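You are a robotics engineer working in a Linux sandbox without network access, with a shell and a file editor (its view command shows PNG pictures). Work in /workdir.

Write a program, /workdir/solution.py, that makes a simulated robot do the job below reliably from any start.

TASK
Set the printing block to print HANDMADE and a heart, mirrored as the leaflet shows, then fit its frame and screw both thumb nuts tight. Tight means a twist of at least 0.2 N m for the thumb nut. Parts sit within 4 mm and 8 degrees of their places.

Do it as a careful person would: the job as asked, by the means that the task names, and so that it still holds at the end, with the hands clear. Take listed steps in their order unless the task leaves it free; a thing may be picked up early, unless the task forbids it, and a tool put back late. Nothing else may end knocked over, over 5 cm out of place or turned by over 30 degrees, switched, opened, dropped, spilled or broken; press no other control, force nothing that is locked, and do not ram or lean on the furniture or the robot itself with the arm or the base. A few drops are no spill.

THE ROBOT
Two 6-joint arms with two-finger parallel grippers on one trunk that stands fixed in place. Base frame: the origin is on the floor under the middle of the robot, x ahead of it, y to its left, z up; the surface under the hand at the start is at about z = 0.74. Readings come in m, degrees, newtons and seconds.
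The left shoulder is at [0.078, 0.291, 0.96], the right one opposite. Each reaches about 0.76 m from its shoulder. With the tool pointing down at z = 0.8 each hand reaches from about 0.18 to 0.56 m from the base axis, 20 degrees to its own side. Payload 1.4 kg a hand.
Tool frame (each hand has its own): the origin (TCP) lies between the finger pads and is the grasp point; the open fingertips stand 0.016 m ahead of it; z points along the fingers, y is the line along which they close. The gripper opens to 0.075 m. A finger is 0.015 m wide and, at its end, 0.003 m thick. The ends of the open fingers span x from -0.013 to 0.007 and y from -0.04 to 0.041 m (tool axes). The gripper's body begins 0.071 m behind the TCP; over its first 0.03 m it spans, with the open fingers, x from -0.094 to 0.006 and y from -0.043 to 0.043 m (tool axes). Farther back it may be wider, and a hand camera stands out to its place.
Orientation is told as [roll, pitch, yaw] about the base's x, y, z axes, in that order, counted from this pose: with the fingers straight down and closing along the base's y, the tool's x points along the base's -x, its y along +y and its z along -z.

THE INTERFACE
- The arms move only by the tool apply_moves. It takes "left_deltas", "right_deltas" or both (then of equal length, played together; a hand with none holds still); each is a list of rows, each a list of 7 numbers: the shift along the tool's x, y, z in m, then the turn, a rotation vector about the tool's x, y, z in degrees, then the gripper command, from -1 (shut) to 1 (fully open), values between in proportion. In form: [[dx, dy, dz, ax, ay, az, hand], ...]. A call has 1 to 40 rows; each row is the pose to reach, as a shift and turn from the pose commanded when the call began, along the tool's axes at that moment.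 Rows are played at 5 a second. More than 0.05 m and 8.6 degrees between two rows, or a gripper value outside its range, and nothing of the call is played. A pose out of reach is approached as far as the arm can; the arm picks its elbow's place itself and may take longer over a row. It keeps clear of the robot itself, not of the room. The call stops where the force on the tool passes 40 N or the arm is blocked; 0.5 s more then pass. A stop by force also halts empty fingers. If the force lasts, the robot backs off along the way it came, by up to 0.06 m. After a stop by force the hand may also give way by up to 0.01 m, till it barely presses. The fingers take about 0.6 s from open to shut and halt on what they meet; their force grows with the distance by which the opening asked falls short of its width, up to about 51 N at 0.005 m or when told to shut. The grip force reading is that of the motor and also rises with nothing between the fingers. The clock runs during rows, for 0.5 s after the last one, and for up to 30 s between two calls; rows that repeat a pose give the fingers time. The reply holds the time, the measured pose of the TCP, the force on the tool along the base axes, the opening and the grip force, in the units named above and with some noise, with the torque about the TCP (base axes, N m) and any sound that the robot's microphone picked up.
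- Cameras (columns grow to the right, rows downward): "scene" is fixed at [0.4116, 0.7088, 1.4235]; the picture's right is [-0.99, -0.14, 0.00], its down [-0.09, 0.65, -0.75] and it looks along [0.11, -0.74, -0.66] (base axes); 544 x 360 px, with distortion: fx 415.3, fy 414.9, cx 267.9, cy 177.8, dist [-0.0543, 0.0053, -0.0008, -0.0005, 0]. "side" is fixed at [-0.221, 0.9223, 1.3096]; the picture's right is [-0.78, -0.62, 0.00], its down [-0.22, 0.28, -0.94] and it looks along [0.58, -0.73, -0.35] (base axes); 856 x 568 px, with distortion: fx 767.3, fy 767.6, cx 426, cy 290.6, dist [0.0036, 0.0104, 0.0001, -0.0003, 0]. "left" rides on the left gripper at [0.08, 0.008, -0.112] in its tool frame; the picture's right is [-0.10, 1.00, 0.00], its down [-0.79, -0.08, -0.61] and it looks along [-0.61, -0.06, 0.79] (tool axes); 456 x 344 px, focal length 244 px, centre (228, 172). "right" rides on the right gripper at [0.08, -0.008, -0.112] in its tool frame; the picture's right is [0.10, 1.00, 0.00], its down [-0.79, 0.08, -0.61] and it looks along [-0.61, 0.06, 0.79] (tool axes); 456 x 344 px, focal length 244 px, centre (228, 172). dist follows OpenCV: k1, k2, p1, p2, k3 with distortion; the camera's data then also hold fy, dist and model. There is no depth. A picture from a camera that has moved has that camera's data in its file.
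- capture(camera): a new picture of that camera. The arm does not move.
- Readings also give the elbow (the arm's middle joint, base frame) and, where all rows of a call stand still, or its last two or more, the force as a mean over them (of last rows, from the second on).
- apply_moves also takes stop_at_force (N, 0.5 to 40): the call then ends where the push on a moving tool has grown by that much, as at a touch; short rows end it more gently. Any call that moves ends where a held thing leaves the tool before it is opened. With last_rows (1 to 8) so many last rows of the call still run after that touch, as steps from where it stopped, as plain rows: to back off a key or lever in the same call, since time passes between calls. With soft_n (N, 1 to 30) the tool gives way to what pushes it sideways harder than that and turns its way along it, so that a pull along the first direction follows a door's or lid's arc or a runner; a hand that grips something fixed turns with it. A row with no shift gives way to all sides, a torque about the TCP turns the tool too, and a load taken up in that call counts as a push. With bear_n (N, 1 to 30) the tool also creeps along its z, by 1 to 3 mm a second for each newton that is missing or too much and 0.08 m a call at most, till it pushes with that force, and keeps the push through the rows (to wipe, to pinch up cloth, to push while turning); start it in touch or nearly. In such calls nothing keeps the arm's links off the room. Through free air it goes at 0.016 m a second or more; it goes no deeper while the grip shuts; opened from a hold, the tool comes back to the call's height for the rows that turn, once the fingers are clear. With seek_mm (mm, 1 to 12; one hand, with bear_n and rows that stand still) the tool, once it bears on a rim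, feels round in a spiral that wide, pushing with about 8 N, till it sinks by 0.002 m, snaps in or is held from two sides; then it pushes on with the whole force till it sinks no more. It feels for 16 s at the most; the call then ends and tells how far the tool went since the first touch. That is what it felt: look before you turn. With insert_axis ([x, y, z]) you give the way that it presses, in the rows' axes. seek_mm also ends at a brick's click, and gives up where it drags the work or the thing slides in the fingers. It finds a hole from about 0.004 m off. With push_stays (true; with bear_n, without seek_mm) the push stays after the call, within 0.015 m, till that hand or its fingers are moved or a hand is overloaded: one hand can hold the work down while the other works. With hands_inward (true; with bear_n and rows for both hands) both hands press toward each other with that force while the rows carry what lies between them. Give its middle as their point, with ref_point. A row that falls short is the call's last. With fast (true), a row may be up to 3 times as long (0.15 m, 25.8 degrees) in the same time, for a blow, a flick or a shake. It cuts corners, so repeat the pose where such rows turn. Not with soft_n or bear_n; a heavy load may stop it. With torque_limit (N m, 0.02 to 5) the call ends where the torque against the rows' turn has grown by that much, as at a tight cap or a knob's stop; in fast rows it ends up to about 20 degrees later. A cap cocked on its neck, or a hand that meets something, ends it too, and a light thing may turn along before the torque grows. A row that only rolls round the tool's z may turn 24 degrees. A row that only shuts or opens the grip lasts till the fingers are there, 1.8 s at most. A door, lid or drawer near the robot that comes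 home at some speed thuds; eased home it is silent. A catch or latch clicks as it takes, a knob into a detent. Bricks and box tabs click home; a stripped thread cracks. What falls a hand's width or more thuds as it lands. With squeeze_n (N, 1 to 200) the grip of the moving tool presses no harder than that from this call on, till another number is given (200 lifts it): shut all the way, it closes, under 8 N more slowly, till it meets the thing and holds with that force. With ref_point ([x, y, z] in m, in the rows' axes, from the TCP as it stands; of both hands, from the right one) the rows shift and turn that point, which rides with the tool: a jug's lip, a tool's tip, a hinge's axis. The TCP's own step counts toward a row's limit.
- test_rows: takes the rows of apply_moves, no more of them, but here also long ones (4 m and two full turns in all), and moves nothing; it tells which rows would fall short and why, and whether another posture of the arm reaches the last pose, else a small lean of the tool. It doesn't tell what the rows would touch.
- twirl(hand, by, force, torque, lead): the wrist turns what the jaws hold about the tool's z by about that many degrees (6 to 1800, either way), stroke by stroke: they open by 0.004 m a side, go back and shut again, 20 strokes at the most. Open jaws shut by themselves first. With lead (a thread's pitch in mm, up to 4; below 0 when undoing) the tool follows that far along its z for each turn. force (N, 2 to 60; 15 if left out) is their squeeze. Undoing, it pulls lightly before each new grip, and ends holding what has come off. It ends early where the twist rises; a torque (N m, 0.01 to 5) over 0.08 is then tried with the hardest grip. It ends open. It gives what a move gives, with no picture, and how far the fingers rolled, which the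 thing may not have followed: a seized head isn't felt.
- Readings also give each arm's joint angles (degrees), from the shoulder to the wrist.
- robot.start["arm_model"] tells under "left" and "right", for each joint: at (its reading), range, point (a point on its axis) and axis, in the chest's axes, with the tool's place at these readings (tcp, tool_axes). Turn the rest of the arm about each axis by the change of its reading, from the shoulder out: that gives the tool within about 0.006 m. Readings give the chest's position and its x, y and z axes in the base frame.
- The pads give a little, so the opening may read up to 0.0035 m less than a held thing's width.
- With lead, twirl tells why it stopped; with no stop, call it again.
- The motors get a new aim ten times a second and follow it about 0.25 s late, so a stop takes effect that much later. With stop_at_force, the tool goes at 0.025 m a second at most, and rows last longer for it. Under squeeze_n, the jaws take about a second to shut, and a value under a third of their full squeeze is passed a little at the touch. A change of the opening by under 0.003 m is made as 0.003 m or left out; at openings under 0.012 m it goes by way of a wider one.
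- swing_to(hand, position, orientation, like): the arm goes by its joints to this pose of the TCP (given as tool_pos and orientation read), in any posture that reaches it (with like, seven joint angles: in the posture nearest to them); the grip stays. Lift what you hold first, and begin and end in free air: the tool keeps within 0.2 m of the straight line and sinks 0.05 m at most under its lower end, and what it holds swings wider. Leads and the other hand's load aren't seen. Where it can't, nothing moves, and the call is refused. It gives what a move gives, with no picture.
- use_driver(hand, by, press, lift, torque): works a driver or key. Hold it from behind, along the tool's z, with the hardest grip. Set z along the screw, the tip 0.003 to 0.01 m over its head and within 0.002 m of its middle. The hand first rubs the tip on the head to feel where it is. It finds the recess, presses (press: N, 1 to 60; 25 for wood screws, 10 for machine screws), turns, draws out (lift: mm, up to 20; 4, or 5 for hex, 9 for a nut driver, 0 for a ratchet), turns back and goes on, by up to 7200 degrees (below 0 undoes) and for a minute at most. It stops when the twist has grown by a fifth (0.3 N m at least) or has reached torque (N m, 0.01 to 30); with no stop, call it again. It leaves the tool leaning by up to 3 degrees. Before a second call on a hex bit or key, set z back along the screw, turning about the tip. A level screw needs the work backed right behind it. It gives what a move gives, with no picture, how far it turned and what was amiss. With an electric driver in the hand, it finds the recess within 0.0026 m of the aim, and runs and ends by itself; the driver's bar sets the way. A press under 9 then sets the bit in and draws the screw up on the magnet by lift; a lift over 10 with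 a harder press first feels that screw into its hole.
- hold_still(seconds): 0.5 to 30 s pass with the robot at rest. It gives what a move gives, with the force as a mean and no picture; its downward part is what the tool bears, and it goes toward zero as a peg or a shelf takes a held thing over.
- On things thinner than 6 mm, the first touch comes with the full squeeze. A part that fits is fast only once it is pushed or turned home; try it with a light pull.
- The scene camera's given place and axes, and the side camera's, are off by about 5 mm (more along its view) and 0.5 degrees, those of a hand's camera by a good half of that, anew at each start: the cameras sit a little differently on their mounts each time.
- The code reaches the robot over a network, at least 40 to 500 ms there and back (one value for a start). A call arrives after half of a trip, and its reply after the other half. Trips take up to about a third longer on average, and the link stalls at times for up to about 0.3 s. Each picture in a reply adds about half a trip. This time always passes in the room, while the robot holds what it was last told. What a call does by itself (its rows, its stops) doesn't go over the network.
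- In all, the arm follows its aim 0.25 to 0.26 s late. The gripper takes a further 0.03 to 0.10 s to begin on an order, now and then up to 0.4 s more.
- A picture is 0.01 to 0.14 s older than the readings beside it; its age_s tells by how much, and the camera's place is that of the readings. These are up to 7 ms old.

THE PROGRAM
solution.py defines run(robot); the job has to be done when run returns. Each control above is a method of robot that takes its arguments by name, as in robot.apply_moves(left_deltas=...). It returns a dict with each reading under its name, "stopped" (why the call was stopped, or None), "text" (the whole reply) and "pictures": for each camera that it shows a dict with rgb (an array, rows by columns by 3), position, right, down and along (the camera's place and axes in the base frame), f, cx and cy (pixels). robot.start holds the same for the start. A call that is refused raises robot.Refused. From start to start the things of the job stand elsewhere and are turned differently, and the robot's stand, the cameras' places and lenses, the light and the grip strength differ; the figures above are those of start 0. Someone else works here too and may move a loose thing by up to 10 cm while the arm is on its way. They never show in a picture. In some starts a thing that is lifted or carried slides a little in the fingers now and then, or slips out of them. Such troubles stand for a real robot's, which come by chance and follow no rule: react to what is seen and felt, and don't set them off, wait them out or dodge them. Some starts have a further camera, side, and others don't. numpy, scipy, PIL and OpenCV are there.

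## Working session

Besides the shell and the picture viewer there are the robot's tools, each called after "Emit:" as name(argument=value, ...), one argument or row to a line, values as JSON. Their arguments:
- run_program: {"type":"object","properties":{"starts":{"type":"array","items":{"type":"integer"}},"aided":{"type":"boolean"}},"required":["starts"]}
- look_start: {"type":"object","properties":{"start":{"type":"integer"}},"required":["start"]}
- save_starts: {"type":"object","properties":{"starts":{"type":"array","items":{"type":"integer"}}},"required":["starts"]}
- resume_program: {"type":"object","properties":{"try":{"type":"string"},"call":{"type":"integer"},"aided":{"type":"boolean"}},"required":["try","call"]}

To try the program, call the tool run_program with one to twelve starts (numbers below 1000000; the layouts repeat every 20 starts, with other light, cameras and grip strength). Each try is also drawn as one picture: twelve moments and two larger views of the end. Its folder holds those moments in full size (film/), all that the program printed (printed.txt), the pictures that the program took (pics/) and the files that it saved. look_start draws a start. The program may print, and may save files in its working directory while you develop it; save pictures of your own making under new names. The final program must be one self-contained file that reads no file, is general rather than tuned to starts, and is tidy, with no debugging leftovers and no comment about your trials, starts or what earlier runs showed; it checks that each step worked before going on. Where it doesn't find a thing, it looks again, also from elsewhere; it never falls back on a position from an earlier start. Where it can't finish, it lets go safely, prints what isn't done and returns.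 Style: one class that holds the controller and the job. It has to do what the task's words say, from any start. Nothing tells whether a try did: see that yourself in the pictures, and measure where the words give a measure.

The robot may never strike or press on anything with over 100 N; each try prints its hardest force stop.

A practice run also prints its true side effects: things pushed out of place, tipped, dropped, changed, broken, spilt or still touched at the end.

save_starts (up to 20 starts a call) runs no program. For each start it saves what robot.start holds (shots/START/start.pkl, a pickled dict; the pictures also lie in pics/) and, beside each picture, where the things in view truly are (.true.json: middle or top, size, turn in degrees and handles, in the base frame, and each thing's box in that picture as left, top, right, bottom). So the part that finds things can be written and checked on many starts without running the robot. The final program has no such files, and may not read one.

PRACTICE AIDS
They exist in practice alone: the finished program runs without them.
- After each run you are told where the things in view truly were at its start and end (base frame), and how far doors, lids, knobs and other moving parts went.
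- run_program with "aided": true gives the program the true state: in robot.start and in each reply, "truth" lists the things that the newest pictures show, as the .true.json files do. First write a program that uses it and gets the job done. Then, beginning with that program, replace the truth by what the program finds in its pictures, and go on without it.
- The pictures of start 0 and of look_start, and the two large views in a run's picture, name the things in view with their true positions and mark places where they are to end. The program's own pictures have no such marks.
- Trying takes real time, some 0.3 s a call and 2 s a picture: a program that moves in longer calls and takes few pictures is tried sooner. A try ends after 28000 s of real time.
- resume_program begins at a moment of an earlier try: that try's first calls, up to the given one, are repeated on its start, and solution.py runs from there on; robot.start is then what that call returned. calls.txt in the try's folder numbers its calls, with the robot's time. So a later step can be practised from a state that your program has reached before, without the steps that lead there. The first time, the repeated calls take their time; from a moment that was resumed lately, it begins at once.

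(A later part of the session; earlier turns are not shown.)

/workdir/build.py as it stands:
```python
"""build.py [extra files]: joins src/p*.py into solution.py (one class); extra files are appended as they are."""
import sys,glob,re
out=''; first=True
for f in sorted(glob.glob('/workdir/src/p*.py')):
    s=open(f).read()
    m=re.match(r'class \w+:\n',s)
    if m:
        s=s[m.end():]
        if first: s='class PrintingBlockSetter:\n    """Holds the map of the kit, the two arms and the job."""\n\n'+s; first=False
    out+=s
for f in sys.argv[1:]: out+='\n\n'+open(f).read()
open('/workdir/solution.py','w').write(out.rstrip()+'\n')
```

```bash
cd /workdir && cat src/p6*.py src/p7*.py
```

```text
class Plan:
    # ------------------------------------------------------------------ planning

    def gaps(self, poses, points, ignored=None, floor=True):
        """How near these points come, in each of these poses, to the floor and to the things that lie about."""
        world = points @ poses[:, :3, :3].swapaxes(1, 2) + poses[:, None, :3, 3]
        gaps = (world[..., 2] - self.floor_at(world)).min(1) if floor else np.ones(len(poses))
        rows = np.nonzero(world[..., 2] < 0.09)[0]
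        world = world[world[..., 2] < 0.09]
        for body in self.scene():
            if body is not ignored and body is not self.board and all(link.kind != "hand" for link in self.chain(body)):
                local = apply(inverse(self.place_of(body)), world)
                near = np.linalg.norm(local - body.shape.middle, axis=1) < body.shape.radius + 0.03
                for part in body.shape.parts if near.any() else ():
                    np.minimum.at(gaps, rows[near], (local[near] @ part.planes[:, :3].T + part.planes[:, 3]).max(1))
        return gaps

    def hand_gaps(self, poses, other):
        """How near a hand in each of these poses comes to the other hand."""
        points = skin(hand_shape(75))[::3]
        local = np.array([apply(inverse(other.hand.pose) @ pose, points) for pose in poses])
        return np.min([(local @ part.planes[:, :3].T + part.planes[:, 3]).max(2).min(1) for part in other.hand.shape.parts[:3]], axis=0)

    def route(self, arm, goal, height):
        """Joint angles from here to there, with the shoulder holding the tool at this height or more on the way."""
        path = np.vstack([[arm.aim] * 5, np.linspace(arm.aim, goal, 30), [goal] * 5])
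        first, last = self.true_pose(arm, path)[[0, -1], 2, 3]
        wanted = np.interp(np.arange(40), [0, 5, 34, 39], [first, max(first, height), max(last, height), last])
        for _ in range(3):
            tool = self.true_pose(arm, path)[:, :3, 3]
            path[:, 1] += (tool[:, 2] - wanted) / np.linalg.norm(tool[:, :2] - arm.links[0, :2], axis=1)
        return path

    def travel(self, arm, pose):
        """Goes to a pose in free air, over whatever is in the way, once the other arm is parked."""
        for other in self.arms:
            if other is not arm:
                self.park(other)
        self.cross(arm, pose)

    def cross(self, arm, pose):
        goal = self.joints_for(arm, pose)
        if self.room(arm, goal) < -3 * DEG:
            raise Trouble("a pose is out of reach")
        points = skin(hand_shape(round(max(arm.grip, arm.opening) / MM)))
        if arm.held:
            points = np.vstack([points, apply(arm.held.pose, skin(arm.held.shape))])
        for height in np.arange(40, 170, 12) * MM:
            path = self.route(arm, goal, height)
            poses = self.true_pose(arm, path)
            gaps = self.gaps(poses, points)
            if gaps[5:35].min() > 12 * MM:
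                break
        steps = np.array([step_to(*pair) for pair in zip(poses, poses[1:])])
        rows = np.r_[0, np.cumsum(np.maximum(np.linalg.norm(steps[:, :3], axis=1) / (28 * MM), np.linalg.norm(steps[:, 3:], axis=1) / (6 * DEG)) + 1e-6)]
        times = eased(int(1.5 * rows[-1]) + 1) * rows[-1]
        arm.parked = False
        self.play(arm, np.column_stack([np.interp(times, rows, angles) for angles in path.T]))

    def park(self, arm):
        if not arm.parked:
            self.cross(arm, arm.park)
            arm.parked = True

    def strain(self, arm, poses, lift=0.04):
        """What it costs this arm to work at these tool poses and above them; infinite out of reach."""
        room = np.minimum(*(self.room(arm, self.joints_for(arm, raised(poses, height))) for height in (0, lift)))
        return np.where(room > 4 * DEG, 1.5 * np.exp(-room / (8 * DEG)), np.inf)

    def spots(self, body):
        """Free places on the board where a part can be set down and gripped anew."""
        places = [self.board.pose @ shift(x * MM, y * MM) for x, y in product((-128, -100, 21), range(-160, 161, 20))]
        yaws = (0, 180) if body.kind == "frame" else (0, 90, 180, 270)
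        poses = np.array([place @ turn(0, 0, yaw * DEG) for place in places for yaw in yaws])
        if body.kind == "frame":
            poses = np.vstack([poses, [raised(cradle.pose, CRADLE_TOP) for cradle in self.of_kind("cradle")]])
        return list(poses[self.gaps(poses, skin(body.shape), body, False) > np.where(poses[:, 2, 3] > 0, -MM, 12 * MM)])

    def nearest_spot(self, arm):
        """The free place at which this arm can most easily set down what it holds."""
        spots = np.array(self.spots(arm.held))
        tools = spots @ inverse(arm.held.pose)
        costs = self.strain(arm, tools) + [np.linalg.norm(step_to(arm.hand.pose, tool) * [3, 3, 3, 1, 1, 1]) for tool in tools]
        return spots[np.argmin(costs + 3 * (self.gaps(tools, skin(hand_shape(round(arm.opening / MM) + 14)), arm.held) < 0))]

    def plan(self, body, goals, headroom, last_arm, direct):
        """The first move of the cheapest way to bring a part to one of these poses:
        the arm, the grip, and the spot at which to set it down, or None if that move ends at the goal."""
        grips = GRIPS[body.kind]
        for spots in ([], self.spots(body)):
            states = np.array([self.place_of(body)] + spots + [raised(goal, headroom) for goal in goals])
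            final = np.arange(len(states)) > len(spots)
            tools = states[:, None] @ np.array([grip.pose for grip in grips])
            slant = np.arccos(np.clip(-tools[..., 2, :3] @ WEDGE, -1, 1))
            costs = np.where(slant < 70 * DEG, 0.5 * slant ** 2 + [grip.cost / 2 for grip in grips], np.inf)[:, None]
            costs = costs + np.where(final[:, None, None], np.array([grip.fitting for grip in grips]).T, 0)
            for number, arm in enumerate(self.arms):
                costs[final, number] += 0 if last_arm in (arm, None) else np.inf
                usable = np.isfinite(costs[:, number])
                costs[:, number][usable] += self.strain(arm, tools[usable])
            costs += np.linalg.norm(states[:, :3, 3] - states[0, :3, 3], axis=1)[:, None, None] * ~final[:, None, None]
            costs[0] += [0.2 * body.tried.count(grip) + (0 if direct or np.isinf(grip.fitting).all() else np.inf) for grip in grips]
            costs, checked = costs.reshape(len(states), -1), set()
            while moves := self.cheapest_moves(costs, final, 3 if spots else 1):
                fresh = {(state, action) for start, action, end in moves for state in (start, end)} - checked
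                if not fresh:
                    _, action, end = moves[0]
                    return self.arms[action // len(grips)], grips[action % len(grips)], None if final[end] else states[end]
                for state, action in fresh:
                    grip = grips[action % len(grips)]
                    points = np.vstack([skin(hand_shape(round((grip.width + 2 * room) / MM))) for room in (0, FINGER_ROOM)])
                    gap = self.gaps(tools[state, action % len(grips)][None], points, body)[0]
                    costs[state, action] += np.inf if gap < 0.3 * MM else 0.4 * np.exp(-gap / (2 * MM))
                checked |= fresh
        raise Trouble(f"the {body.kind} can't be gripped where it lies")

    @staticmethod
    def cheapest_moves(costs, final, most):
        """The cheapest chain of moves from state 0 to a final one, given what each action costs in each state."""
        values = [np.where(final, 0.0, np.inf)]
        for _ in range(most):
            values.append(np.where(final, 0.0, (1.5 + costs + (costs + values[-1][:, None]).min(0)).min(1)))
        moves, state = [], 0
        while np.isfinite(values.pop()[state]) and not final[state]:
            onward = costs + values[-1][:, None]
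            action = np.argmin(costs[state] + onward.min(0))
            moves.append((state, action, np.argmin(onward[:, action])))
            state = moves[-1][2]
        return moves

class Handling:
    # ------------------------------------------------------------------ taking and setting down

    def reparent(self, body, parent, covariance):
        body.pose, body.parent, body.covariance = inverse(self.place_of(parent)) @ self.place_of(body), parent, covariance

    def detach(self, arm):
        body, arm.held = arm.held, None
        self.reparent(body, None, spread(2, 2, 2, 3, 3, 3))
        return body

    def release(self, arm, rest, parent=None):
        """Opens the fingers round a part that then lies in this pose on its parent, and draws the hand up."""
        body = self.detach(arm)
        body.pose, body.parent = rest, parent
        body.covariance = 50 * self.unrest(body)
        self.set_opening(arm, body.width + 2 * FINGER_ROOM)
        self.rise(arm, HOVER)

    def sight(self, arm, *bodies, search=False):
        """Looks, and makes sure that the picture shows these things where the map has them."""
        for _ in range(2):
            view = self.look(arm, search)
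            missing = [body for body in bodies if not view.fitted or body.lost or body.shown < 4 or body.agreement < 0.4]
            if not missing:
                return
        raise Trouble(f"the {missing[0].kind} is not seen where it should be")

    def close_on(self, arm, name, width, squeeze):
        self.set_opening(arm, 0, squeeze)
        if not -4.5 * MM < arm.opening - width < 2 * MM:
            raise Trouble(f"the fingers did not close on the {name}")

    def pick(self, arm, body, grip):
        arm.grip, planned = min(grip.width + 2 * FINGER_ROOM, FULL_OPENING), self.place_of(body)
        body.tried.append(grip)
        self.travel(arm, raised(planned @ grip.pose, HOVER))
        self.sight(arm, body, search=True)
        change = step_to(planned, self.place_of(body))
        if np.linalg.norm(change[:3]) > 10 * MM or np.linalg.norm(change[3:]) > 15 * DEG:
            raise Trouble(f"the {body.kind} lies otherwise than planned")
        goal = self.place_of(body) @ grip.pose
        self.settle(arm, goal, 2.5 * MM if body.kind == "frame" else 1.3 * MM)
        if body.kind == "frame":
            self.glide(arm, raised(goal, -3 * MM), free=False)
        before = arm.hand.pose
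        self.close_on(arm, body.kind, grip.width, SQUEEZE[body.kind])
        arm.held, body.width = body, arm.opening
        held = inverse(moved(before, 0.7 * step_to(before, arm.hand.pose))) @ self.place_of(body)
        body.pose, body.parent = shift(0, -apply(held, body.shape.middle)[1]) @ held, arm.hand
        body.shape, body.covariance = SHAPES[body.kind], spread(1, 0.7, 1, 1, 1.5, 1)
        self.rise(arm, HOVER)

    def put_down(self, arm, spot):
        body = arm.held
        self.travel(arm, raised(spot, 20 * MM) @ inverse(body.pose))
        self.look(arm, search=True)
        if spot[2, 3] < MM and self.gaps(spot[None], skin(body.shape), body, False)[0] < 3 * MM:
            raise Trouble("something is in the way")
        tool = spot @ inverse(body.pose)
        self.glide(arm, raised(tool, max(0, -apply(tool, arm.hand.shape.corners)[:, 2].min()) - 0.7 * MM), pace=8 * MM, free=False)
        self.release(arm, spot)
        self.look(arm)

    def fetch(self, body, goals, headroom=0.0, last_arm=None, direct=True):
        """Takes up a part. Returns the arm if it can carry it to a goal; else sets it down for a better grip."""
        arm, grip, spot = self.plan(body, goals, headroom, last_arm, direct)
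        self.pick(arm, body, grip)
        if spot is None:
            return arm
        return self.put_down(arm, spot)
```

```bash
cd /workdir && cat src/p8*.py
```

```text
class Job:
    # ------------------------------------------------------------------ searching

    def survey(self):
        """Looks over the whole board, each half with the hand on that side."""
        for arm in self.arms:
            arm.grip = FULL_OPENING
            for x, y, z, lean in (-60, 120, 130, 0), (0, 215, 110, 0), (70, 215, 90, -20):
                self.travel(arm, self.board.pose @ hand_pose((x - 45, y * arm.side, z), 0, lean))
                self.look(arm, search=True)

    def viewpoint(self, arm, points, distance, headings, busy=None):
        """The cost and the pose of this arm's best view of one of these points from this far, clear of a busy hand."""
        poses = np.array([shift(*point) @ hand_pose((0, 0, 0), heading, lean, 0, (10, 0, distance / MM))
                          for point, heading, lean in product(points, headings, (20, 10, 0, -10, -20, -35))])
        costs = self.strain(arm, poses, 0.01) + 2 * poses[:, 2, :3] @ (-0.33, 0, 0.94) + 0.1 * poses[:, 0, 0] + 0.3 * arm.parked
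        if busy:
            gaps = self.hand_gaps(poses, busy)
            costs += np.where(gaps > 25 * MM, np.exp(-gaps / (30 * MM)), np.inf)
        return costs.min(), poses[np.argmin(costs)]

    def inspect(self, point, distance, headings=range(-90, 91, 30)):
        """Looks at a point from about this far above it, with the arm and posture that suit best. Returns the view, if any."""
        (cost, pose), arm = min(((self.viewpoint(arm, [point], distance, headings), arm) for arm in self.arms), key=lambda entry: entry[0][0])
        if np.isinf(cost):
            return None
        arm.grip = FULL_OPENING
        self.travel(arm, pose)
        return self.look(arm, search=True)

    def search_nearby(self):
        """Looks where the lost things were last, and closely at the blocks whose letters are unread."""
        for body in list(self.bodies):
            if body.lost or body.kind == "block" and not body.sureness:
                self.inspect(self.place_of(body)[:3, 3] * [1, 1, 0] + [0, 0, 30 * MM], 0.11 if body.lost else 0.06)

    def search_from_afar(self):
        """Checks the map with the fixed camera while both arms are parked, and looks closely at what it lacks."""
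        for arm in self.arms:
            self.park(arm)
        view = self.make_view(self.capture("scene"), self.scene_camera, np.eye(4))
        self.register_anew(view)
        for kind in ("holder", "frame"):
            self.add_strays(view, kind)
        for pixel in [pixel for kind in ("block", "nut") for pixel in self.stray_blobs(view, self.scene(), kind)[:3]]:
            self.inspect(self.ground_point(view, pixel, 20 * MM), 0.11)

    def seek(self, find, name):
        """Searches in one way after another until find() gives something."""
        for search in self.search_nearby, self.search_from_afar, self.survey, self.search_nearby:
            if not find():
                search()
        if not find():
            raise Trouble(f"the {name} is not found")
        return find()

    def approach(self, arm, goal, body):
        """Travels to the pose goal() near the holder and looks at this thing there; again if the goal has moved meanwhile."""
        for _ in range(3):
            aimed = goal()
            self.travel(arm, aimed)
            self.sight(arm, body, self.holder)
            if np.linalg.norm(step_to(aimed, goal())[:3]) < 8 * MM:
                return
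        raise Trouble("the holder does not stay in its place")

    def other(self, arm):
        return self.arms[arm is self.arms[0]]

    # ------------------------------------------------------------------ the type

    def block_in(self, number):
        """The right block, if it stands in the slot at about this place."""
        return next((block for block in self.of_kind("block") if block.parent is self.holder and block.letter == TYPE[number]
                     and abs(block.pose[1, 3] - PLACES[number][1, 3]) < 8 * MM), None)

    def block_in_way(self, number):
        """The last of the blocks that are in or over the slot from this place on."""
        places = {block: apply(inverse(self.holder.pose) @ self.place_of(block), block.shape.middle) / MM for block in self.of_kind("block")}
        set_before = [self.block_in(before) for before in range(number)]
        return max((block for block, (x, y, _) in places.items() if abs(x) < 32 and PLACES[number][1, 3] / MM - 8 < y < 128
                    and block not in set_before), key=lambda block: places[block][1], default=None)

    def loose_block(self, letter):
        """A block with this letter, or else one that has fallen over, so that its letter can't be read."""
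        blocks = [block for block in self.of_kind("block") if block.parent is None
                  and (block.letter == letter if block.sureness else tilt_of(block.pose) > 25 * DEG)]
        return max(blocks, key=lambda block: (block.sureness > 0, block.pose[1, 3]), default=None)

    def set_block(self, number):
        """Brings the next block to its place; one that is in the way or has fallen over is first stood on the board."""
        in_way = self.block_in_way(number)
        block = in_way or self.seek(lambda: self.loose_block(TYPE[number]), f"{TYPE[number]} block")
        self.row_checked = False
        arm = self.fetch(block, [self.holder.pose @ PLACES[number]], direct=block.sureness > 0 and not in_way)
        if arm:
            self.insert(arm, number)

    def insert(self, arm, number):
        """Pushes the row up from its open end, dips one edge of the foot into the slot,
        slides it to the wall, and lowers the block along that wall."""
        block, along = arm.held, {0: 1.5, len(TYPE) - 1: -1.6}.get(number, -0.4)
        before = self.block_in(number - 1) if number else None
        beside = 4.5 + max(0.0, (before.pose - PLACES[number - 1])[1, 3] / MM - 1) if before else 0.0

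        def tool(x, y, z, pitch=0.0):
            """The tool's pose with the block this far from the slot's mouth (mm), its near edge dipped by pitch (degrees)."""
            mouth = raised(PLACES[number], HOLDER_TOP - SLOT_FLOOR)
            return self.holder.pose @ mouth @ shift(x * MM, (y + along) * MM, z * MM) @ turn(0, -pitch * DEG, 0) @ inverse(block.pose)

        self.approach(arm, lambda: tool(2, beside, 38, 10), block)
        for _ in range(4):
            if number and finger_margin(inverse(block.pose)) < 0.7 * MM:
                raise Trouble("the fingers would catch the next block")
            self.settle(arm, tool(2.5, beside, 9, 15), 2 * MM)
            self.sight(arm, block, self.holder)
            self.glide(arm, tool(3, 0, 6, 15), tool(3, 0, -0.3, 15), tool(-4, 0, -1.2, 15), tool(-4, 0, -3.2, 9), tool(-3, 0, -8, 4),
                       pace=4 * MM, free=False)
            if step_to(tool(0, 0, -8, 4), arm.hand.pose)[2] < 3.5 * MM:
                break
            self.glide(arm, tool(0, 1, 10, 4), pace=6 * MM, free=False)
            self.sight(arm, block, self.holder)
        else:
            raise Trouble("the block did not enter the slot")
        self.glide(arm, tool(0, 0, -12.7), pace=4 * MM, free=False)
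        self.release(arm, shift(0, (inverse(self.holder.pose) @ self.place_of(block))[1, 3], SLOT_FLOOR), self.holder)
        block.shape, block.covariance = SHAPES["type"], None
        self.close_up_row(block)
        view = self.look(arm)
        if block.shown and not block.agreement:
            self.check_row()
        elif view.fitted:
            self.close_up_row(block)

    def close_up_row(self, pusher):
        """Moves the blocks of the map's row as far as this one must have pushed them."""
        row = sorted((block for block in self.of_kind("block") if block.parent is self.holder), key=lambda block: block.pose[1, 3])
        middle = row.index(pusher)
        for side, blocks in (-1, row[middle::-1]), (1, row[middle:]):
            for inner, outer in zip(blocks, blocks[1:]):
                outer.pose = shift(0, side * max(side * outer.pose[1, 3], side * inner.pose[1, 3] + BLOCK_WIDTH), SLOT_FLOOR)

    def read_row(self):
        """Reads the row from the robot's side, where a block's height and its place along the slot show apart.
        Returns the last view and the blocks that none of the views showed at their places."""
        view, doubtful = None, {block: number for number in range(len(TYPE)) if (block := self.block_in(number))}
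        for distance, heading in (0.07, 0), (0.05, 20), (0.09, -20):
            seen = self.inspect(apply(self.holder.pose, (0, 0, PAD_TOP)), distance, (heading,))
            if seen and seen.fitted:
                view = seen
                doubtful = {block: number for block, number in doubtful.items()
                            if not block.agreement or abs(block.pose[1, 3] - PLACES[number][1, 3]) > 3.6 * MM}
                if not doubtful:
                    break
        if not view:
            raise Trouble("there is no view of the row")
        return view, list(doubtful)

    def check_row(self):
        """Blocks that don't stand right count as loose again, and so will be set anew."""
        view, wrong = self.read_row()
        for block in wrong:
            self.reparent(block, None, None)
            block.shape, block.sureness = SHAPES["block"], 0.0
            self.refit(view, block, spread(2, 3, 5, 4, 4, 2))
            if self.coverage(view, self.scene(), block)[0] < 0:
                self.lose(block)
        if wrong:
            raise Trouble("a block does not stand right")
        self.row_checked = True

    # ------------------------------------------------------------------ the frame

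    def fit_frame(self):
        frame = self.seek(lambda: None if self.frame.lost else self.frame, "frame")
        frame.pose = frame.pose @ turn(0, 0, np.pi * (frame.pose[0, 0] < 0))
        arm = self.fetch(frame, [raised(self.holder.pose, HOLDER_TOP)], 14 * MM)
        if arm:
            helper = self.lower_frame(arm)
            self.release(arm, shift(0, 0, HOLDER_TOP), self.holder)
            self.refit(self.look(helper), frame, spread(0.5, 0.5, 6, 2, 1, 0.3))
            if frame.agreement < 0.5 or apply(frame.pose, STUDS)[:, 2].max() > HOLDER_TOP + 3.5 * MM:
                self.reparent(frame, None, spread(2, 2, 2, 1, 1, 1))
                raise Trouble("the frame does not lie flat on the holder")
            frame.pose, frame.covariance = shift(0, 0, HOLDER_TOP), spread(0.4, 0.4, 0, 0, 0, 0.2)

    def lower_frame(self, arm):
        """Lets the frame down over the type and then onto the studs, with the other hand's camera watching.
        Where it is caught, it is lifted a little and aimed anew. Returns the watching arm."""
        frame, level = self.frame, PAD_TOP
        row = shift(-0.3 * MM, np.mean([block.pose[1, 3] for block in self.of_kind("block") if block.parent is self.holder]))

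        def seat(height):
            return raised(self.holder.pose @ row if level == PAD_TOP else self.holder.pose, height)

        def holes():
            """How far the frame's two holes are from their seats."""
            return apply(inverse(seat(0)) @ self.place_of(frame), STUDS) - STUDS

        self.travel(arm, seat(level + 18 * MM) @ inverse(frame.pose))
        helper = self.watch_end(arm)
        self.watch(helper, arm)
        for attempt in range(30):
            self.settle(arm, seat(level + 2.5 * MM) @ inverse(frame.pose))
            self.watch(helper, arm)
            if np.linalg.norm(holes()[:, :2], axis=1).max() > (1.3 + 0.5 * (attempt % 3)) * MM:
                continue
            self.glide(arm, seat(level - 7 * MM) @ inverse(frame.pose), pace=3 * MM, free=False)
            self.watch(helper, arm)
            if holes()[:, 2].max() < STUD_TOP - 1.8 * MM:
                return helper
            level = STUD_TOP if holes()[:, 2].max() < STUD_TOP + 2.5 * MM else PAD_TOP
        self.glide(arm, seat(level) @ inverse(frame.pose), pace=3 * MM, free=False)
        return helper

    def watch_end(self, arm):
        """Brings the other hand's camera to its end of the holder, and returns that arm."""
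        helper = self.other(arm)
        points = apply(self.holder.pose, [(0, helper.side * y * MM, 40 * MM) for y in (115, 135, 155)])
        cost, pose = self.viewpoint(helper, points, 0.06, (-15, 0, 15), busy=arm)
        if np.isinf(cost):
            raise Trouble("the other hand has no view of the holder")
        helper.grip = FULL_OPENING
        self.cross(helper, pose)
        return helper

    def watch(self, helper, arm):
        """Measures how the frame lies in the hand, and with the other hand's camera where it is over the holder."""
        self.frame.covariance = spread(1.5, 1.5, 1, 1, 1, 0.4)
        self.look(arm)
        self.frame.covariance = spread(1.5, 1.5, 0.7, 0.3, 0.3, 0.3)
        self.sight(helper, self.frame, self.holder)

    # ------------------------------------------------------------------ the thumb nuts

    def stud(self, arm, height=0.0):
        """The place at this height on the stud at this arm's end of the holder."""
        return self.holder.pose @ shift(0, arm.side * STUDS[0, 1], height)

    def nut_on(self, arm):
        return next((nut for nut in self.of_kind("nut") if nut.parent is self.holder and nut.pose[1, 3] * arm.side > 0), None)

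    def loose_nut(self, arm):
        return max((nut for nut in self.of_kind("nut") if nut.parent is None), key=lambda nut: nut.pose[1, 3] * arm.side, default=None)

    def start_nut(self, arm):
        """Sets a nut on this arm's stud, aiming anew until the stud's tip has entered it."""
        nut = self.seek(lambda: self.nut_on(arm) or self.loose_nut(arm), "thumb nut")
        turns = np.array([turn(0, 0, yaw * DEG) for yaw in range(0, 360, 30)])
        if nut.parent or not self.fetch(nut, list(self.stud(arm, STUD_TOP) @ turns), 10 * MM, arm):
            return
        heading = turns[np.argmin(self.strain(arm, self.stud(arm, STUD_TOP) @ turns @ inverse(nut.pose)))]

        def tool(height):
            return self.stud(arm, STUD_TOP + height * MM) @ heading @ inverse(nut.pose)

        self.approach(arm, lambda: tool(14), nut)
        for aside in [np.zeros(3)] * 4 + list(ring(0, 0, 2 * MM, 0, 6)):
            self.settle(arm, shift(*aside) @ tool(3))
            self.glide(arm, shift(*aside) @ tool(-5), pace=3 * MM, free=False)
            self.sight(arm, nut, self.holder)
            offset = step_to(self.stud(arm, STUD_TOP), self.place_of(nut))
            if offset[2] + 0.5 * np.linalg.norm(offset[:2]) < -1.1 * MM:
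                self.release(arm, shift(0, arm.side * STUDS[0, 1], STUD_TOP - 3 * MM), self.holder)
                self.sight(arm, nut)
                return
        raise Trouble("the nut did not go onto its stud")

    def widest_stroke(self, arm):
        """The tool's first and last pose, seen from the stud, in the longest clockwise stroke that the arm has room for."""
        poses = np.array([[hand_pose((0, 0, 48), heading, lean) for heading in range(180, -180, -10)] for lean in (0, -10, -20)])
        strains = self.strain(arm, self.stud(arm) @ poses, 20 * MM)
        for count in range(18, 5, -1):
            costs = np.array([np.convolve(row, np.ones(count), "valid") for row in strains])
            if np.isfinite(costs.min()):
                lean, first = np.unravel_index(np.argmin(costs), costs.shape)
                return poses[lean, first], poses[lean, first + count - 1]
        raise Trouble("the arm has no room to turn the nut")

    def hold_holder(self, arm):
        """Grips the holder at this arm's end and presses it down, so that it can't turn."""
        pose = hand_pose((0, 95 * arm.side, 9), -90 * arm.side, -25, 0, FINGERTIP)
        arm.grip = FULL_OPENING
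        self.cross(arm, self.holder.pose @ raised(pose, HOVER))
        self.sight(arm, self.holder)
        self.settle(arm, self.holder.pose @ pose)
        self.close_on(arm, "holder", 60 * MM, 45)
        self.glide(arm, self.holder.pose @ raised(pose, -6 * MM), free=False)

    def tighten(self, arm):
        """Turns the nut down stroke by stroke with a light grip, and at its seat twists it with the hardest one."""
        nut, (first, last), snug = self.nut_on(arm), self.widest_stroke(arm), False
        arm.grip = NUT_WIDTH + 2 * FINGER_ROOM
        self.approach(arm, lambda: self.stud(arm, 20 * MM) @ first, nut)
        self.hold_holder(self.other(arm))
        self.glide(arm, self.stud(arm) @ first)
        for _ in range(60):
            self.sight(arm, nut, self.holder)
            if np.linalg.norm(step_to(arm.hand.pose, self.stud(arm) @ first)[:3]) > 2.5 * MM:
                self.settle(arm, self.stud(arm) @ first, 2 * MM)
            low = nut.pose[2, 3] < FRAME_TOP + 2 * MM
            if snug and low:
                self.twists[arm.name] = self.twist(arm, first)
            else:
                self.close_on(arm, "nut", NUT_WIDTH, 22)
                self.glide(arm, self.stud(arm) @ last, pace=65 * MM, free=False, fast=True, torque_limit=0.15)
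            snug = bool(self.reply["stopped"]) or self.twists[arm.name] > 0.12
            self.set_opening(arm, NUT_WIDTH + 2 * FINGER_ROOM)
            if self.twists[arm.name] > SURELY_TIGHT:
                return
            self.glide(arm, self.stud(arm) @ first, pace=80 * MM, fast=True)
        raise Trouble("the nut does not get tight")

    def twist(self, arm, start):
        """Turns the nut on in small steps until it is well tight. Returns the largest twist beyond the wrist's own friction."""
        def torque_at(angle):
            self.glide(arm, self.stud(arm) @ turn(0, 0, -angle * DEG) @ start, pace=12 * MM, free=False)
            return self.reply[arm.name + "_ft_torque"][2]

        friction, largest = np.mean([torque_at(3), torque_at(6)]), 0.0
        self.close_on(arm, "nut", NUT_WIDTH, 200)
        for angle in range(10, 47, 4):
            largest = max(largest, torque_at(angle) - friction)
            if largest > WELL_TIGHT:
                break
        return largest

    # ------------------------------------------------------------------ the whole job

    def check_result(self):
        if self.read_row()[1]:
            raise Trouble("the type does not read right")
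        self.result_checked = True

    def open_steps(self):
        """The steps that remain, in their order: what each is called, and what does it."""
        framed = self.frame.parent is self.holder
        steps = [("find the holder", not self.holder.lost, partial(self.seek, lambda: not self.holder.lost, "holder"))]
        steps += [(f"set the {letter} in place {number + 1}", framed or self.block_in(number), partial(self.set_block, number))
                  for number, letter in enumerate(TYPE)]
        steps += [("check the row", self.row_checked, self.check_row), ("fit the frame", framed, self.fit_frame)]
        steps += [(f"set the {arm.name} nut on its stud", self.nut_on(arm) or self.twists[arm.name] > SURELY_TIGHT, partial(self.start_nut, arm))
                  for arm in self.arms]
        steps += [(f"screw the {arm.name} nut tight", self.twists[arm.name] > SURELY_TIGHT, partial(self.tighten, arm)) for arm in self.arms]
        steps += [("check the finished block", self.result_checked, self.check_result)]
        return [(name, action) for name, done, action in steps if not done]

    def free_hands(self):
        """Gets each hand empty and up, wherever the last step has left it."""
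        for arm in self.arms:
            if arm.held:
                self.rise(arm, HOVER)
                self.put_down(arm, self.nearest_spot(arm))
            elif arm.hand.pose[2, 3] < 55 * MM:
                if arm.grip < arm.opening - 3 * MM or arm.opening < 15 * MM:
                    self.set_opening(arm, max(arm.opening + 2 * FINGER_ROOM, 30 * MM))
                self.rise(arm, HOVER)

    def attempt(self, name, *actions):
        """Does these actions in turn. Returns whether all went well."""
        try:
            for action in actions:
                action()
        except (Trouble, self.robot.Refused) as trouble:
            self.report(name, trouble)
            return False
        return True

    def report(self, name, trouble):
        print(f"An attempt to {name} failed: {trouble}.")

    def work(self):
        """Does step after step. Where one keeps failing, the map is checked; in the end it is given up."""
        attempts = Counter()
        while (steps := self.open_steps()) and attempts[steps[0][0]] < 14:
            name, action = steps[0]
            attempts[name] += 1
            checks = (self.search_from_afar, self.survey) if attempts[name] in (6, 10) else (action,)
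            self.attempt(name, self.free_hands, *checks)

    def run(self):
        if self.attempt("find the kit", self.find_kit, self.survey):
            self.work()
            self.attempt("clear the hands", self.free_hands)
            for arm in self.arms:
                self.attempt("park an arm", partial(self.park, arm))
            undone = [name for name, _ in self.open_steps()]
        else:
            undone = ["the whole job"]
        print(f"Not done: {'; '.join(undone)}." if undone else
              "The printing block is set. Twist on the nuts: {left:.2f} and {right:.2f} N m.".format(**self.twists))

    def __init__(self, robot):
        self.robot, self.bodies = robot, []
        self.row_checked = self.result_checked = False
        self.twists = {"left": 0.0, "right": 0.0}
        self.arms = [self.make_arm(name) for name in ("left", "right")]


def run(robot):
    PrintingBlockSetter(robot).run()
```

```bash
cd /workdir && python3 build.py xd.py && python3 -m pyflakes solution.py
```

```text
python3.13: No module named pyflakes
```

Emit:
run_program(
  starts=[2,4],
  aided=true,
)

```text
start 2: the program ran to its end; ended at 951 s after 443 calls; force stops 0; side effects: none; picture: runs/022_start2/film.png
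truly, at the start (base frame, m): type holder middle [0.479, 0.082, 0.768], turned -91.0 degrees; letter h block middle [0.556, -0.105, 0.766], turned -85.0 degrees; letter a block middle [0.493, 0.326, 0.766], turned -89.0 degrees; letter n block middle [0.562, 0.265, 0.766], turned -94.0 degrees; letter d block middle [0.422, 0.268, 0.766], turned -87.0 degrees; letter m block middle [0.486, -0.104, 0.766], turned -95.0 degrees; letter a block middle [0.485, -0.164, 0.766], turned -88.0 degrees; letter d block middle [0.555, -0.165, 0.766], turned 86.0 degrees; letter e block middle [0.416, -0.102, 0.766], turned 92.0 degrees; heart block middle [0.492, 0.266, 0.766], turned 89.0 degrees; locking frame middle [0.614, 0.079, 0.763], turned -91.0 degrees; thumb nut middle [0.407, 0.127, 0.754], turned -91.0 degrees; thumb nut middle [0.406, 0.039, 0.754], turned -91.0 degrees; letter t block middle [0.423, 0.328, 0.766], turned -97.0 degrees; letter k block middle [0.415, -0.162, 0.766], turned -91.0 degrees; printing project board middle [0.524, 0.081, 0.751], turned -91.0 degrees
truly, at the end (base frame, m): type holder middle [0.48, 0.082, 0.768], turned -93.0 degrees; letter h block middle [0.477, 0.019, 0.778], turned -93.0 degrees; letter a block middle [0.478, 0.035, 0.778], turned -93.0 degrees; letter n block middle [0.479, 0.05, 0.778], turned -93.0 degrees; letter d block middle [0.479, 0.066, 0.778], turned -93.0 degrees; letter m block middle [0.48, 0.082, 0.778], turned -93.0 degrees; letter a block middle [0.481, 0.098, 0.778], turned -93.0 degrees; letter d block middle [0.482, 0.114, 0.778], turned -93.0 degrees; letter e block middle [0.482, 0.13, 0.778], turned -93.0 degrees; heart block middle [0.483, 0.146, 0.778], turned -93.0 degrees; locking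 frame middle [0.48, 0.083, 0.775], turned -93.0 degrees; thumb nut middle [0.485, 0.192, 0.784], turned -101.0 degrees; thumb nut middle [0.475, -0.028, 0.784], turned -104.0 degrees; letter t block middle [0.424, 0.327, 0.766], turned -97.0 degrees; letter k block middle [0.415, -0.162, 0.766], turned -91.0 degrees; letter l block middle [0.564, 0.325, 0.766], turned -86.0 degrees
An attempt to set the E in place 8 failed: the fingers would catch the next block.
The printing block is set. Twist on the nuts: 0.40 and 0.39 N m.
calls 443 pics 107 cpu 48

start 4: the program ran to its end; ended at 532 s after 218 calls; force stops 0; side effects: none; picture: runs/022_start4/film.png
truly, at the start (base frame, m): type holder middle [0.478, 0.047, 0.768], turned -90.0 degrees; letter h block middle [0.56, -0.138, 0.766], turned -84.0 degrees; letter a block middle [0.487, 0.292, 0.766], turned -88.0 degrees; letter n block middle [0.557, 0.232, 0.766], turned -93.0 degrees; letter d block middle [0.417, 0.231, 0.766], turned -86.0 degrees; letter m block middle [0.49, -0.138, 0.766], turned -94.0 degrees; letter a block middle [0.49, -0.198, 0.766], turned -87.0 degrees; letter d block middle [0.56, -0.198, 0.766], turned 87.0 degrees; letter e block middle [0.42, -0.139, 0.766], turned 93.0 degrees; heart block middle [0.487, 0.232, 0.766], turned 90.0 degrees; locking frame middle [0.613, 0.048, 0.763], turned -90.0 degrees; thumb nut middle [0.405, 0.09, 0.754], turned -90.0 degrees; thumb nut middle [0.406, 0.002, 0.754], turned -90.0 degrees; letter t block middle [0.417, 0.291, 0.766], turned -96.0 degrees; letter k block middle [0.42, -0.199, 0.766], turned -90.0 degrees; letter l block middle [0.557, 0.292, 0.766], turned -85.0 degrees
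truly, at the end (base frame, m): type holder middle [0.479, 0.022, 0.768], turned -89.0 degrees; letter h block middle [0.479, -0.043, 0.778], turned -89.0 degrees; letter a block middle [0.479, -0.027, 0.778], turned -89.0 degrees; letter n block middle [0.479, -0.011, 0.778], turned -89.0 degrees; letter d block middle [0.478, 0.005, 0.778], turned -89.0 degrees; letter m block middle [0.478, 0.03, 0.768], turned 94.0 degrees; letter a block middle [0.478, 0.076, 0.768], turned 87.0 degrees; letter d block middle [0.424, 0.056, 0.756], turned 85.0 degrees; letter e block middle [0.42, -0.139, 0.766], turned 93.0 degrees; heart block middle [0.487, 0.232, 0.766], turned 90.0 degrees; locking frame middle [0.613, 0.048, 0.763], turned -90.0 degrees; thumb nut middle [0.407, 0.183, 0.754], turned -78.0 degrees; thumb nut middle [0.406, 0.002, 0.754], turned -90.0 degrees; letter t block middle [0.417, 0.291, 0.766], turned -96.0 degrees; letter k block middle [0.42, -0.199, 0.766], turned -90.0 degrees; letter l block middle [0.557, 0.292, 0.766], turned -85.0 degrees
An attempt to set the D in place 7 failed: the fingers would catch the next block.
An attempt to set the D in place 7 failed: the block is not seen where it should be.
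An attempt to set the D in place 7 failed: the block is not seen where it should be.
An attempt to set the D in place 7 failed: the block is not seen where it should be.
An attempt to set the D in place 7 failed: the block is not seen where it should be.
An attempt to set the D in place 7 failed: the block is not seen where it should be.
An attempt to set the D in place 7 failed: the block is not seen where it should be.
An attempt to set the D in place 7 failed: the block is not seen where it should be.
An attempt to set the D in place 7 failed: the block is not seen where it should be.
An attempt to set the D in place 7 failed: the block is not seen where it should be.
An attempt to set the D in place 7 failed: the block is not seen where it should be.
Not done: set the D in place 7; set the E in place 8; set the heart in place 9; check the row; fit the frame; set the left nut on its stud; set the right nut on its stud; screw the left nut tight; screw the right nut tight; check the finished block.
calls 218 pics 75 cpu 57
```

```bash
cd /workdir; grep -E "STEP|TROUBLE|ROW|TWIST|END" runs/022_start2/trace.txt | cut -c1-260; echo; grep -E "STEP|TROUBLE|ROW|TWIST|END" runs/022_start4/trace.txt | cut -c1-260
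```

```text
0 STEP find the kit t0 wall 0
14 STEP set the H in place 1 t28 wall 23
31 STEP set the A in place 2 t60 wall 56
49 STEP set the N in place 3 t99 wall 100
66 STEP set the D in place 4 t130 wall 141
80 STEP set the M in place 5 t157 wall 180
96 STEP set the A in place 6 t187 wall 222
113 STEP set the D in place 7 t219 wall 270
127 STEP set the D in place 7 t250 wall 297
142 STEP set the E in place 8 t289 wall 343
154 STEP set the E in place 8 t317 wall 367
162 TROUBLE the fingers would catch the next block
162 STEP set the E in place 8 t342 wall 391
184 STEP set the heart in place 9 t377 wall 453
200 STEP check the row t420 wall 515
202 ROW [('H', -64.4, 0.93), ('A', -48.8, 0.92), ('N', -33.0, 0.91), ('D', -17.1, 0.94), ('M', -1.5, 0.9), ('A', 14.5, 0.92), ('D', 30.6, 0.94), ('E', 46.2, 0.94), ('heart', 62.3, 0.96)]
202 STEP fit the frame t426 wall 519
230 STEP set the left nut on its stud t464 wall 573
244 STEP set the right nut on its stud t491 wall 597
263 STEP screw the left nut tight t523 wall 633
344 TWIST 0.395
345 STEP screw the right nut tight t729 wall 1138
435 TWIST 0.39
436 STEP check the finished block t928 wall 1648
442 ROW [('H', -63.4, 0.94), ('A', -47.8, 0.91), ('N', -31.5, 0.92), ('D', -15.6, 0.95), ('M', 0.0, 0.92), ('A', 16.0, 0.93), ('D', 31.6, 0.96), ('E', 47.2, 0.94), ('heart', 63.3, 0.98)]
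442 STEP clear the hands t945 wall 1660
442 STEP park an arm t945 wall 1660
443 STEP park an arm t951 wall 1663
443 END [('b', None, 44.5, 1.2, 0.0, 0.0, 0.0, 1.6), ('h', None, 0.0, 0.0, 0.0, 0.0, 0.0, 0.0), ('f', None, -0.2, 0.7, 24.0, 0.0, 0.0, -0.2), ('c', None, 134.7, 2.4, -0.0, 0.0, 0.0, 1.2), ('b', 'H', 0.0, -63.4, 12.0, 0.0, 0.0, 0.0), ('b', 'A', -0.0, -47.8, 12.

0 STEP find the kit t0 wall 0
14 STEP set the H in place 1 t33 wall 25
28 STEP set the A in place 2 t66 wall 59
45 STEP set the N in place 3 t110 wall 107
59 STEP set the D in place 4 t141 wall 145
73 STEP set the M in place 5 t174 wall 187
91 STEP set the A in place 6 t219 wall 239
110 STEP set the D in place 7 t260 wall 311
124 STEP set the D in place 7 t292 wall 341
143 TROUBLE the fingers would catch the next block
143 STEP set the D in place 7 t340 wall 408
153 TROUBLE the block is not seen where it should be
153 STEP set the D in place 7 t356 wall 437
156 TROUBLE the block is not seen where it should be
156 STEP set the D in place 7 t361 wall 442
159 TROUBLE the block is not seen where it should be
159 STEP set the D in place 7 t365 wall 446
178 STEP set the D in place 7 t416 wall 483
181 TROUBLE the block is not seen where it should be
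181 STEP set the D in place 7 t423 wall 490
185 TROUBLE the block is not seen where it should be
185 STEP set the D in place 7 t438 wall 502
188 TROUBLE the block is not seen where it should be
188 STEP set the D in place 7 t443 wall 506
203 STEP set the D in place 7 t481 wall 534
206 TROUBLE the block is not seen where it should be
206 STEP set the D in place 7 t488 wall 540
210 TROUBLE the block is not seen where it should be
210 STEP set the D in place 7 t504 wall 552
213 TROUBLE the block is not seen where it should be
213 STEP set the D in place 7 t508 wall 556
217 TROUBLE the block is not seen where it should be
217 STEP clear the hands t523 wall 565
217 STEP park an arm t523 wall 565
217 STEP park an arm t523 wall 565
218 END [('b', None, 45.0, 24.8, 0.0, 0.0, -0.0, -0.2), ('h', None, 0.0, 0.0, 0.0, 0.0, 0.0, 0.0), ('f', None, 135.4, 25.0, 12.0, 0.0, -0.0, -0.2), ('c', None, 134.1, 25.7, 0.0, 0.0, -0.0, -0.2), ('b', 'H', -0.0, -65.2, 12.0, 0.0, 0.0, 0.0), ('b', 'A', 0.0, -4
```

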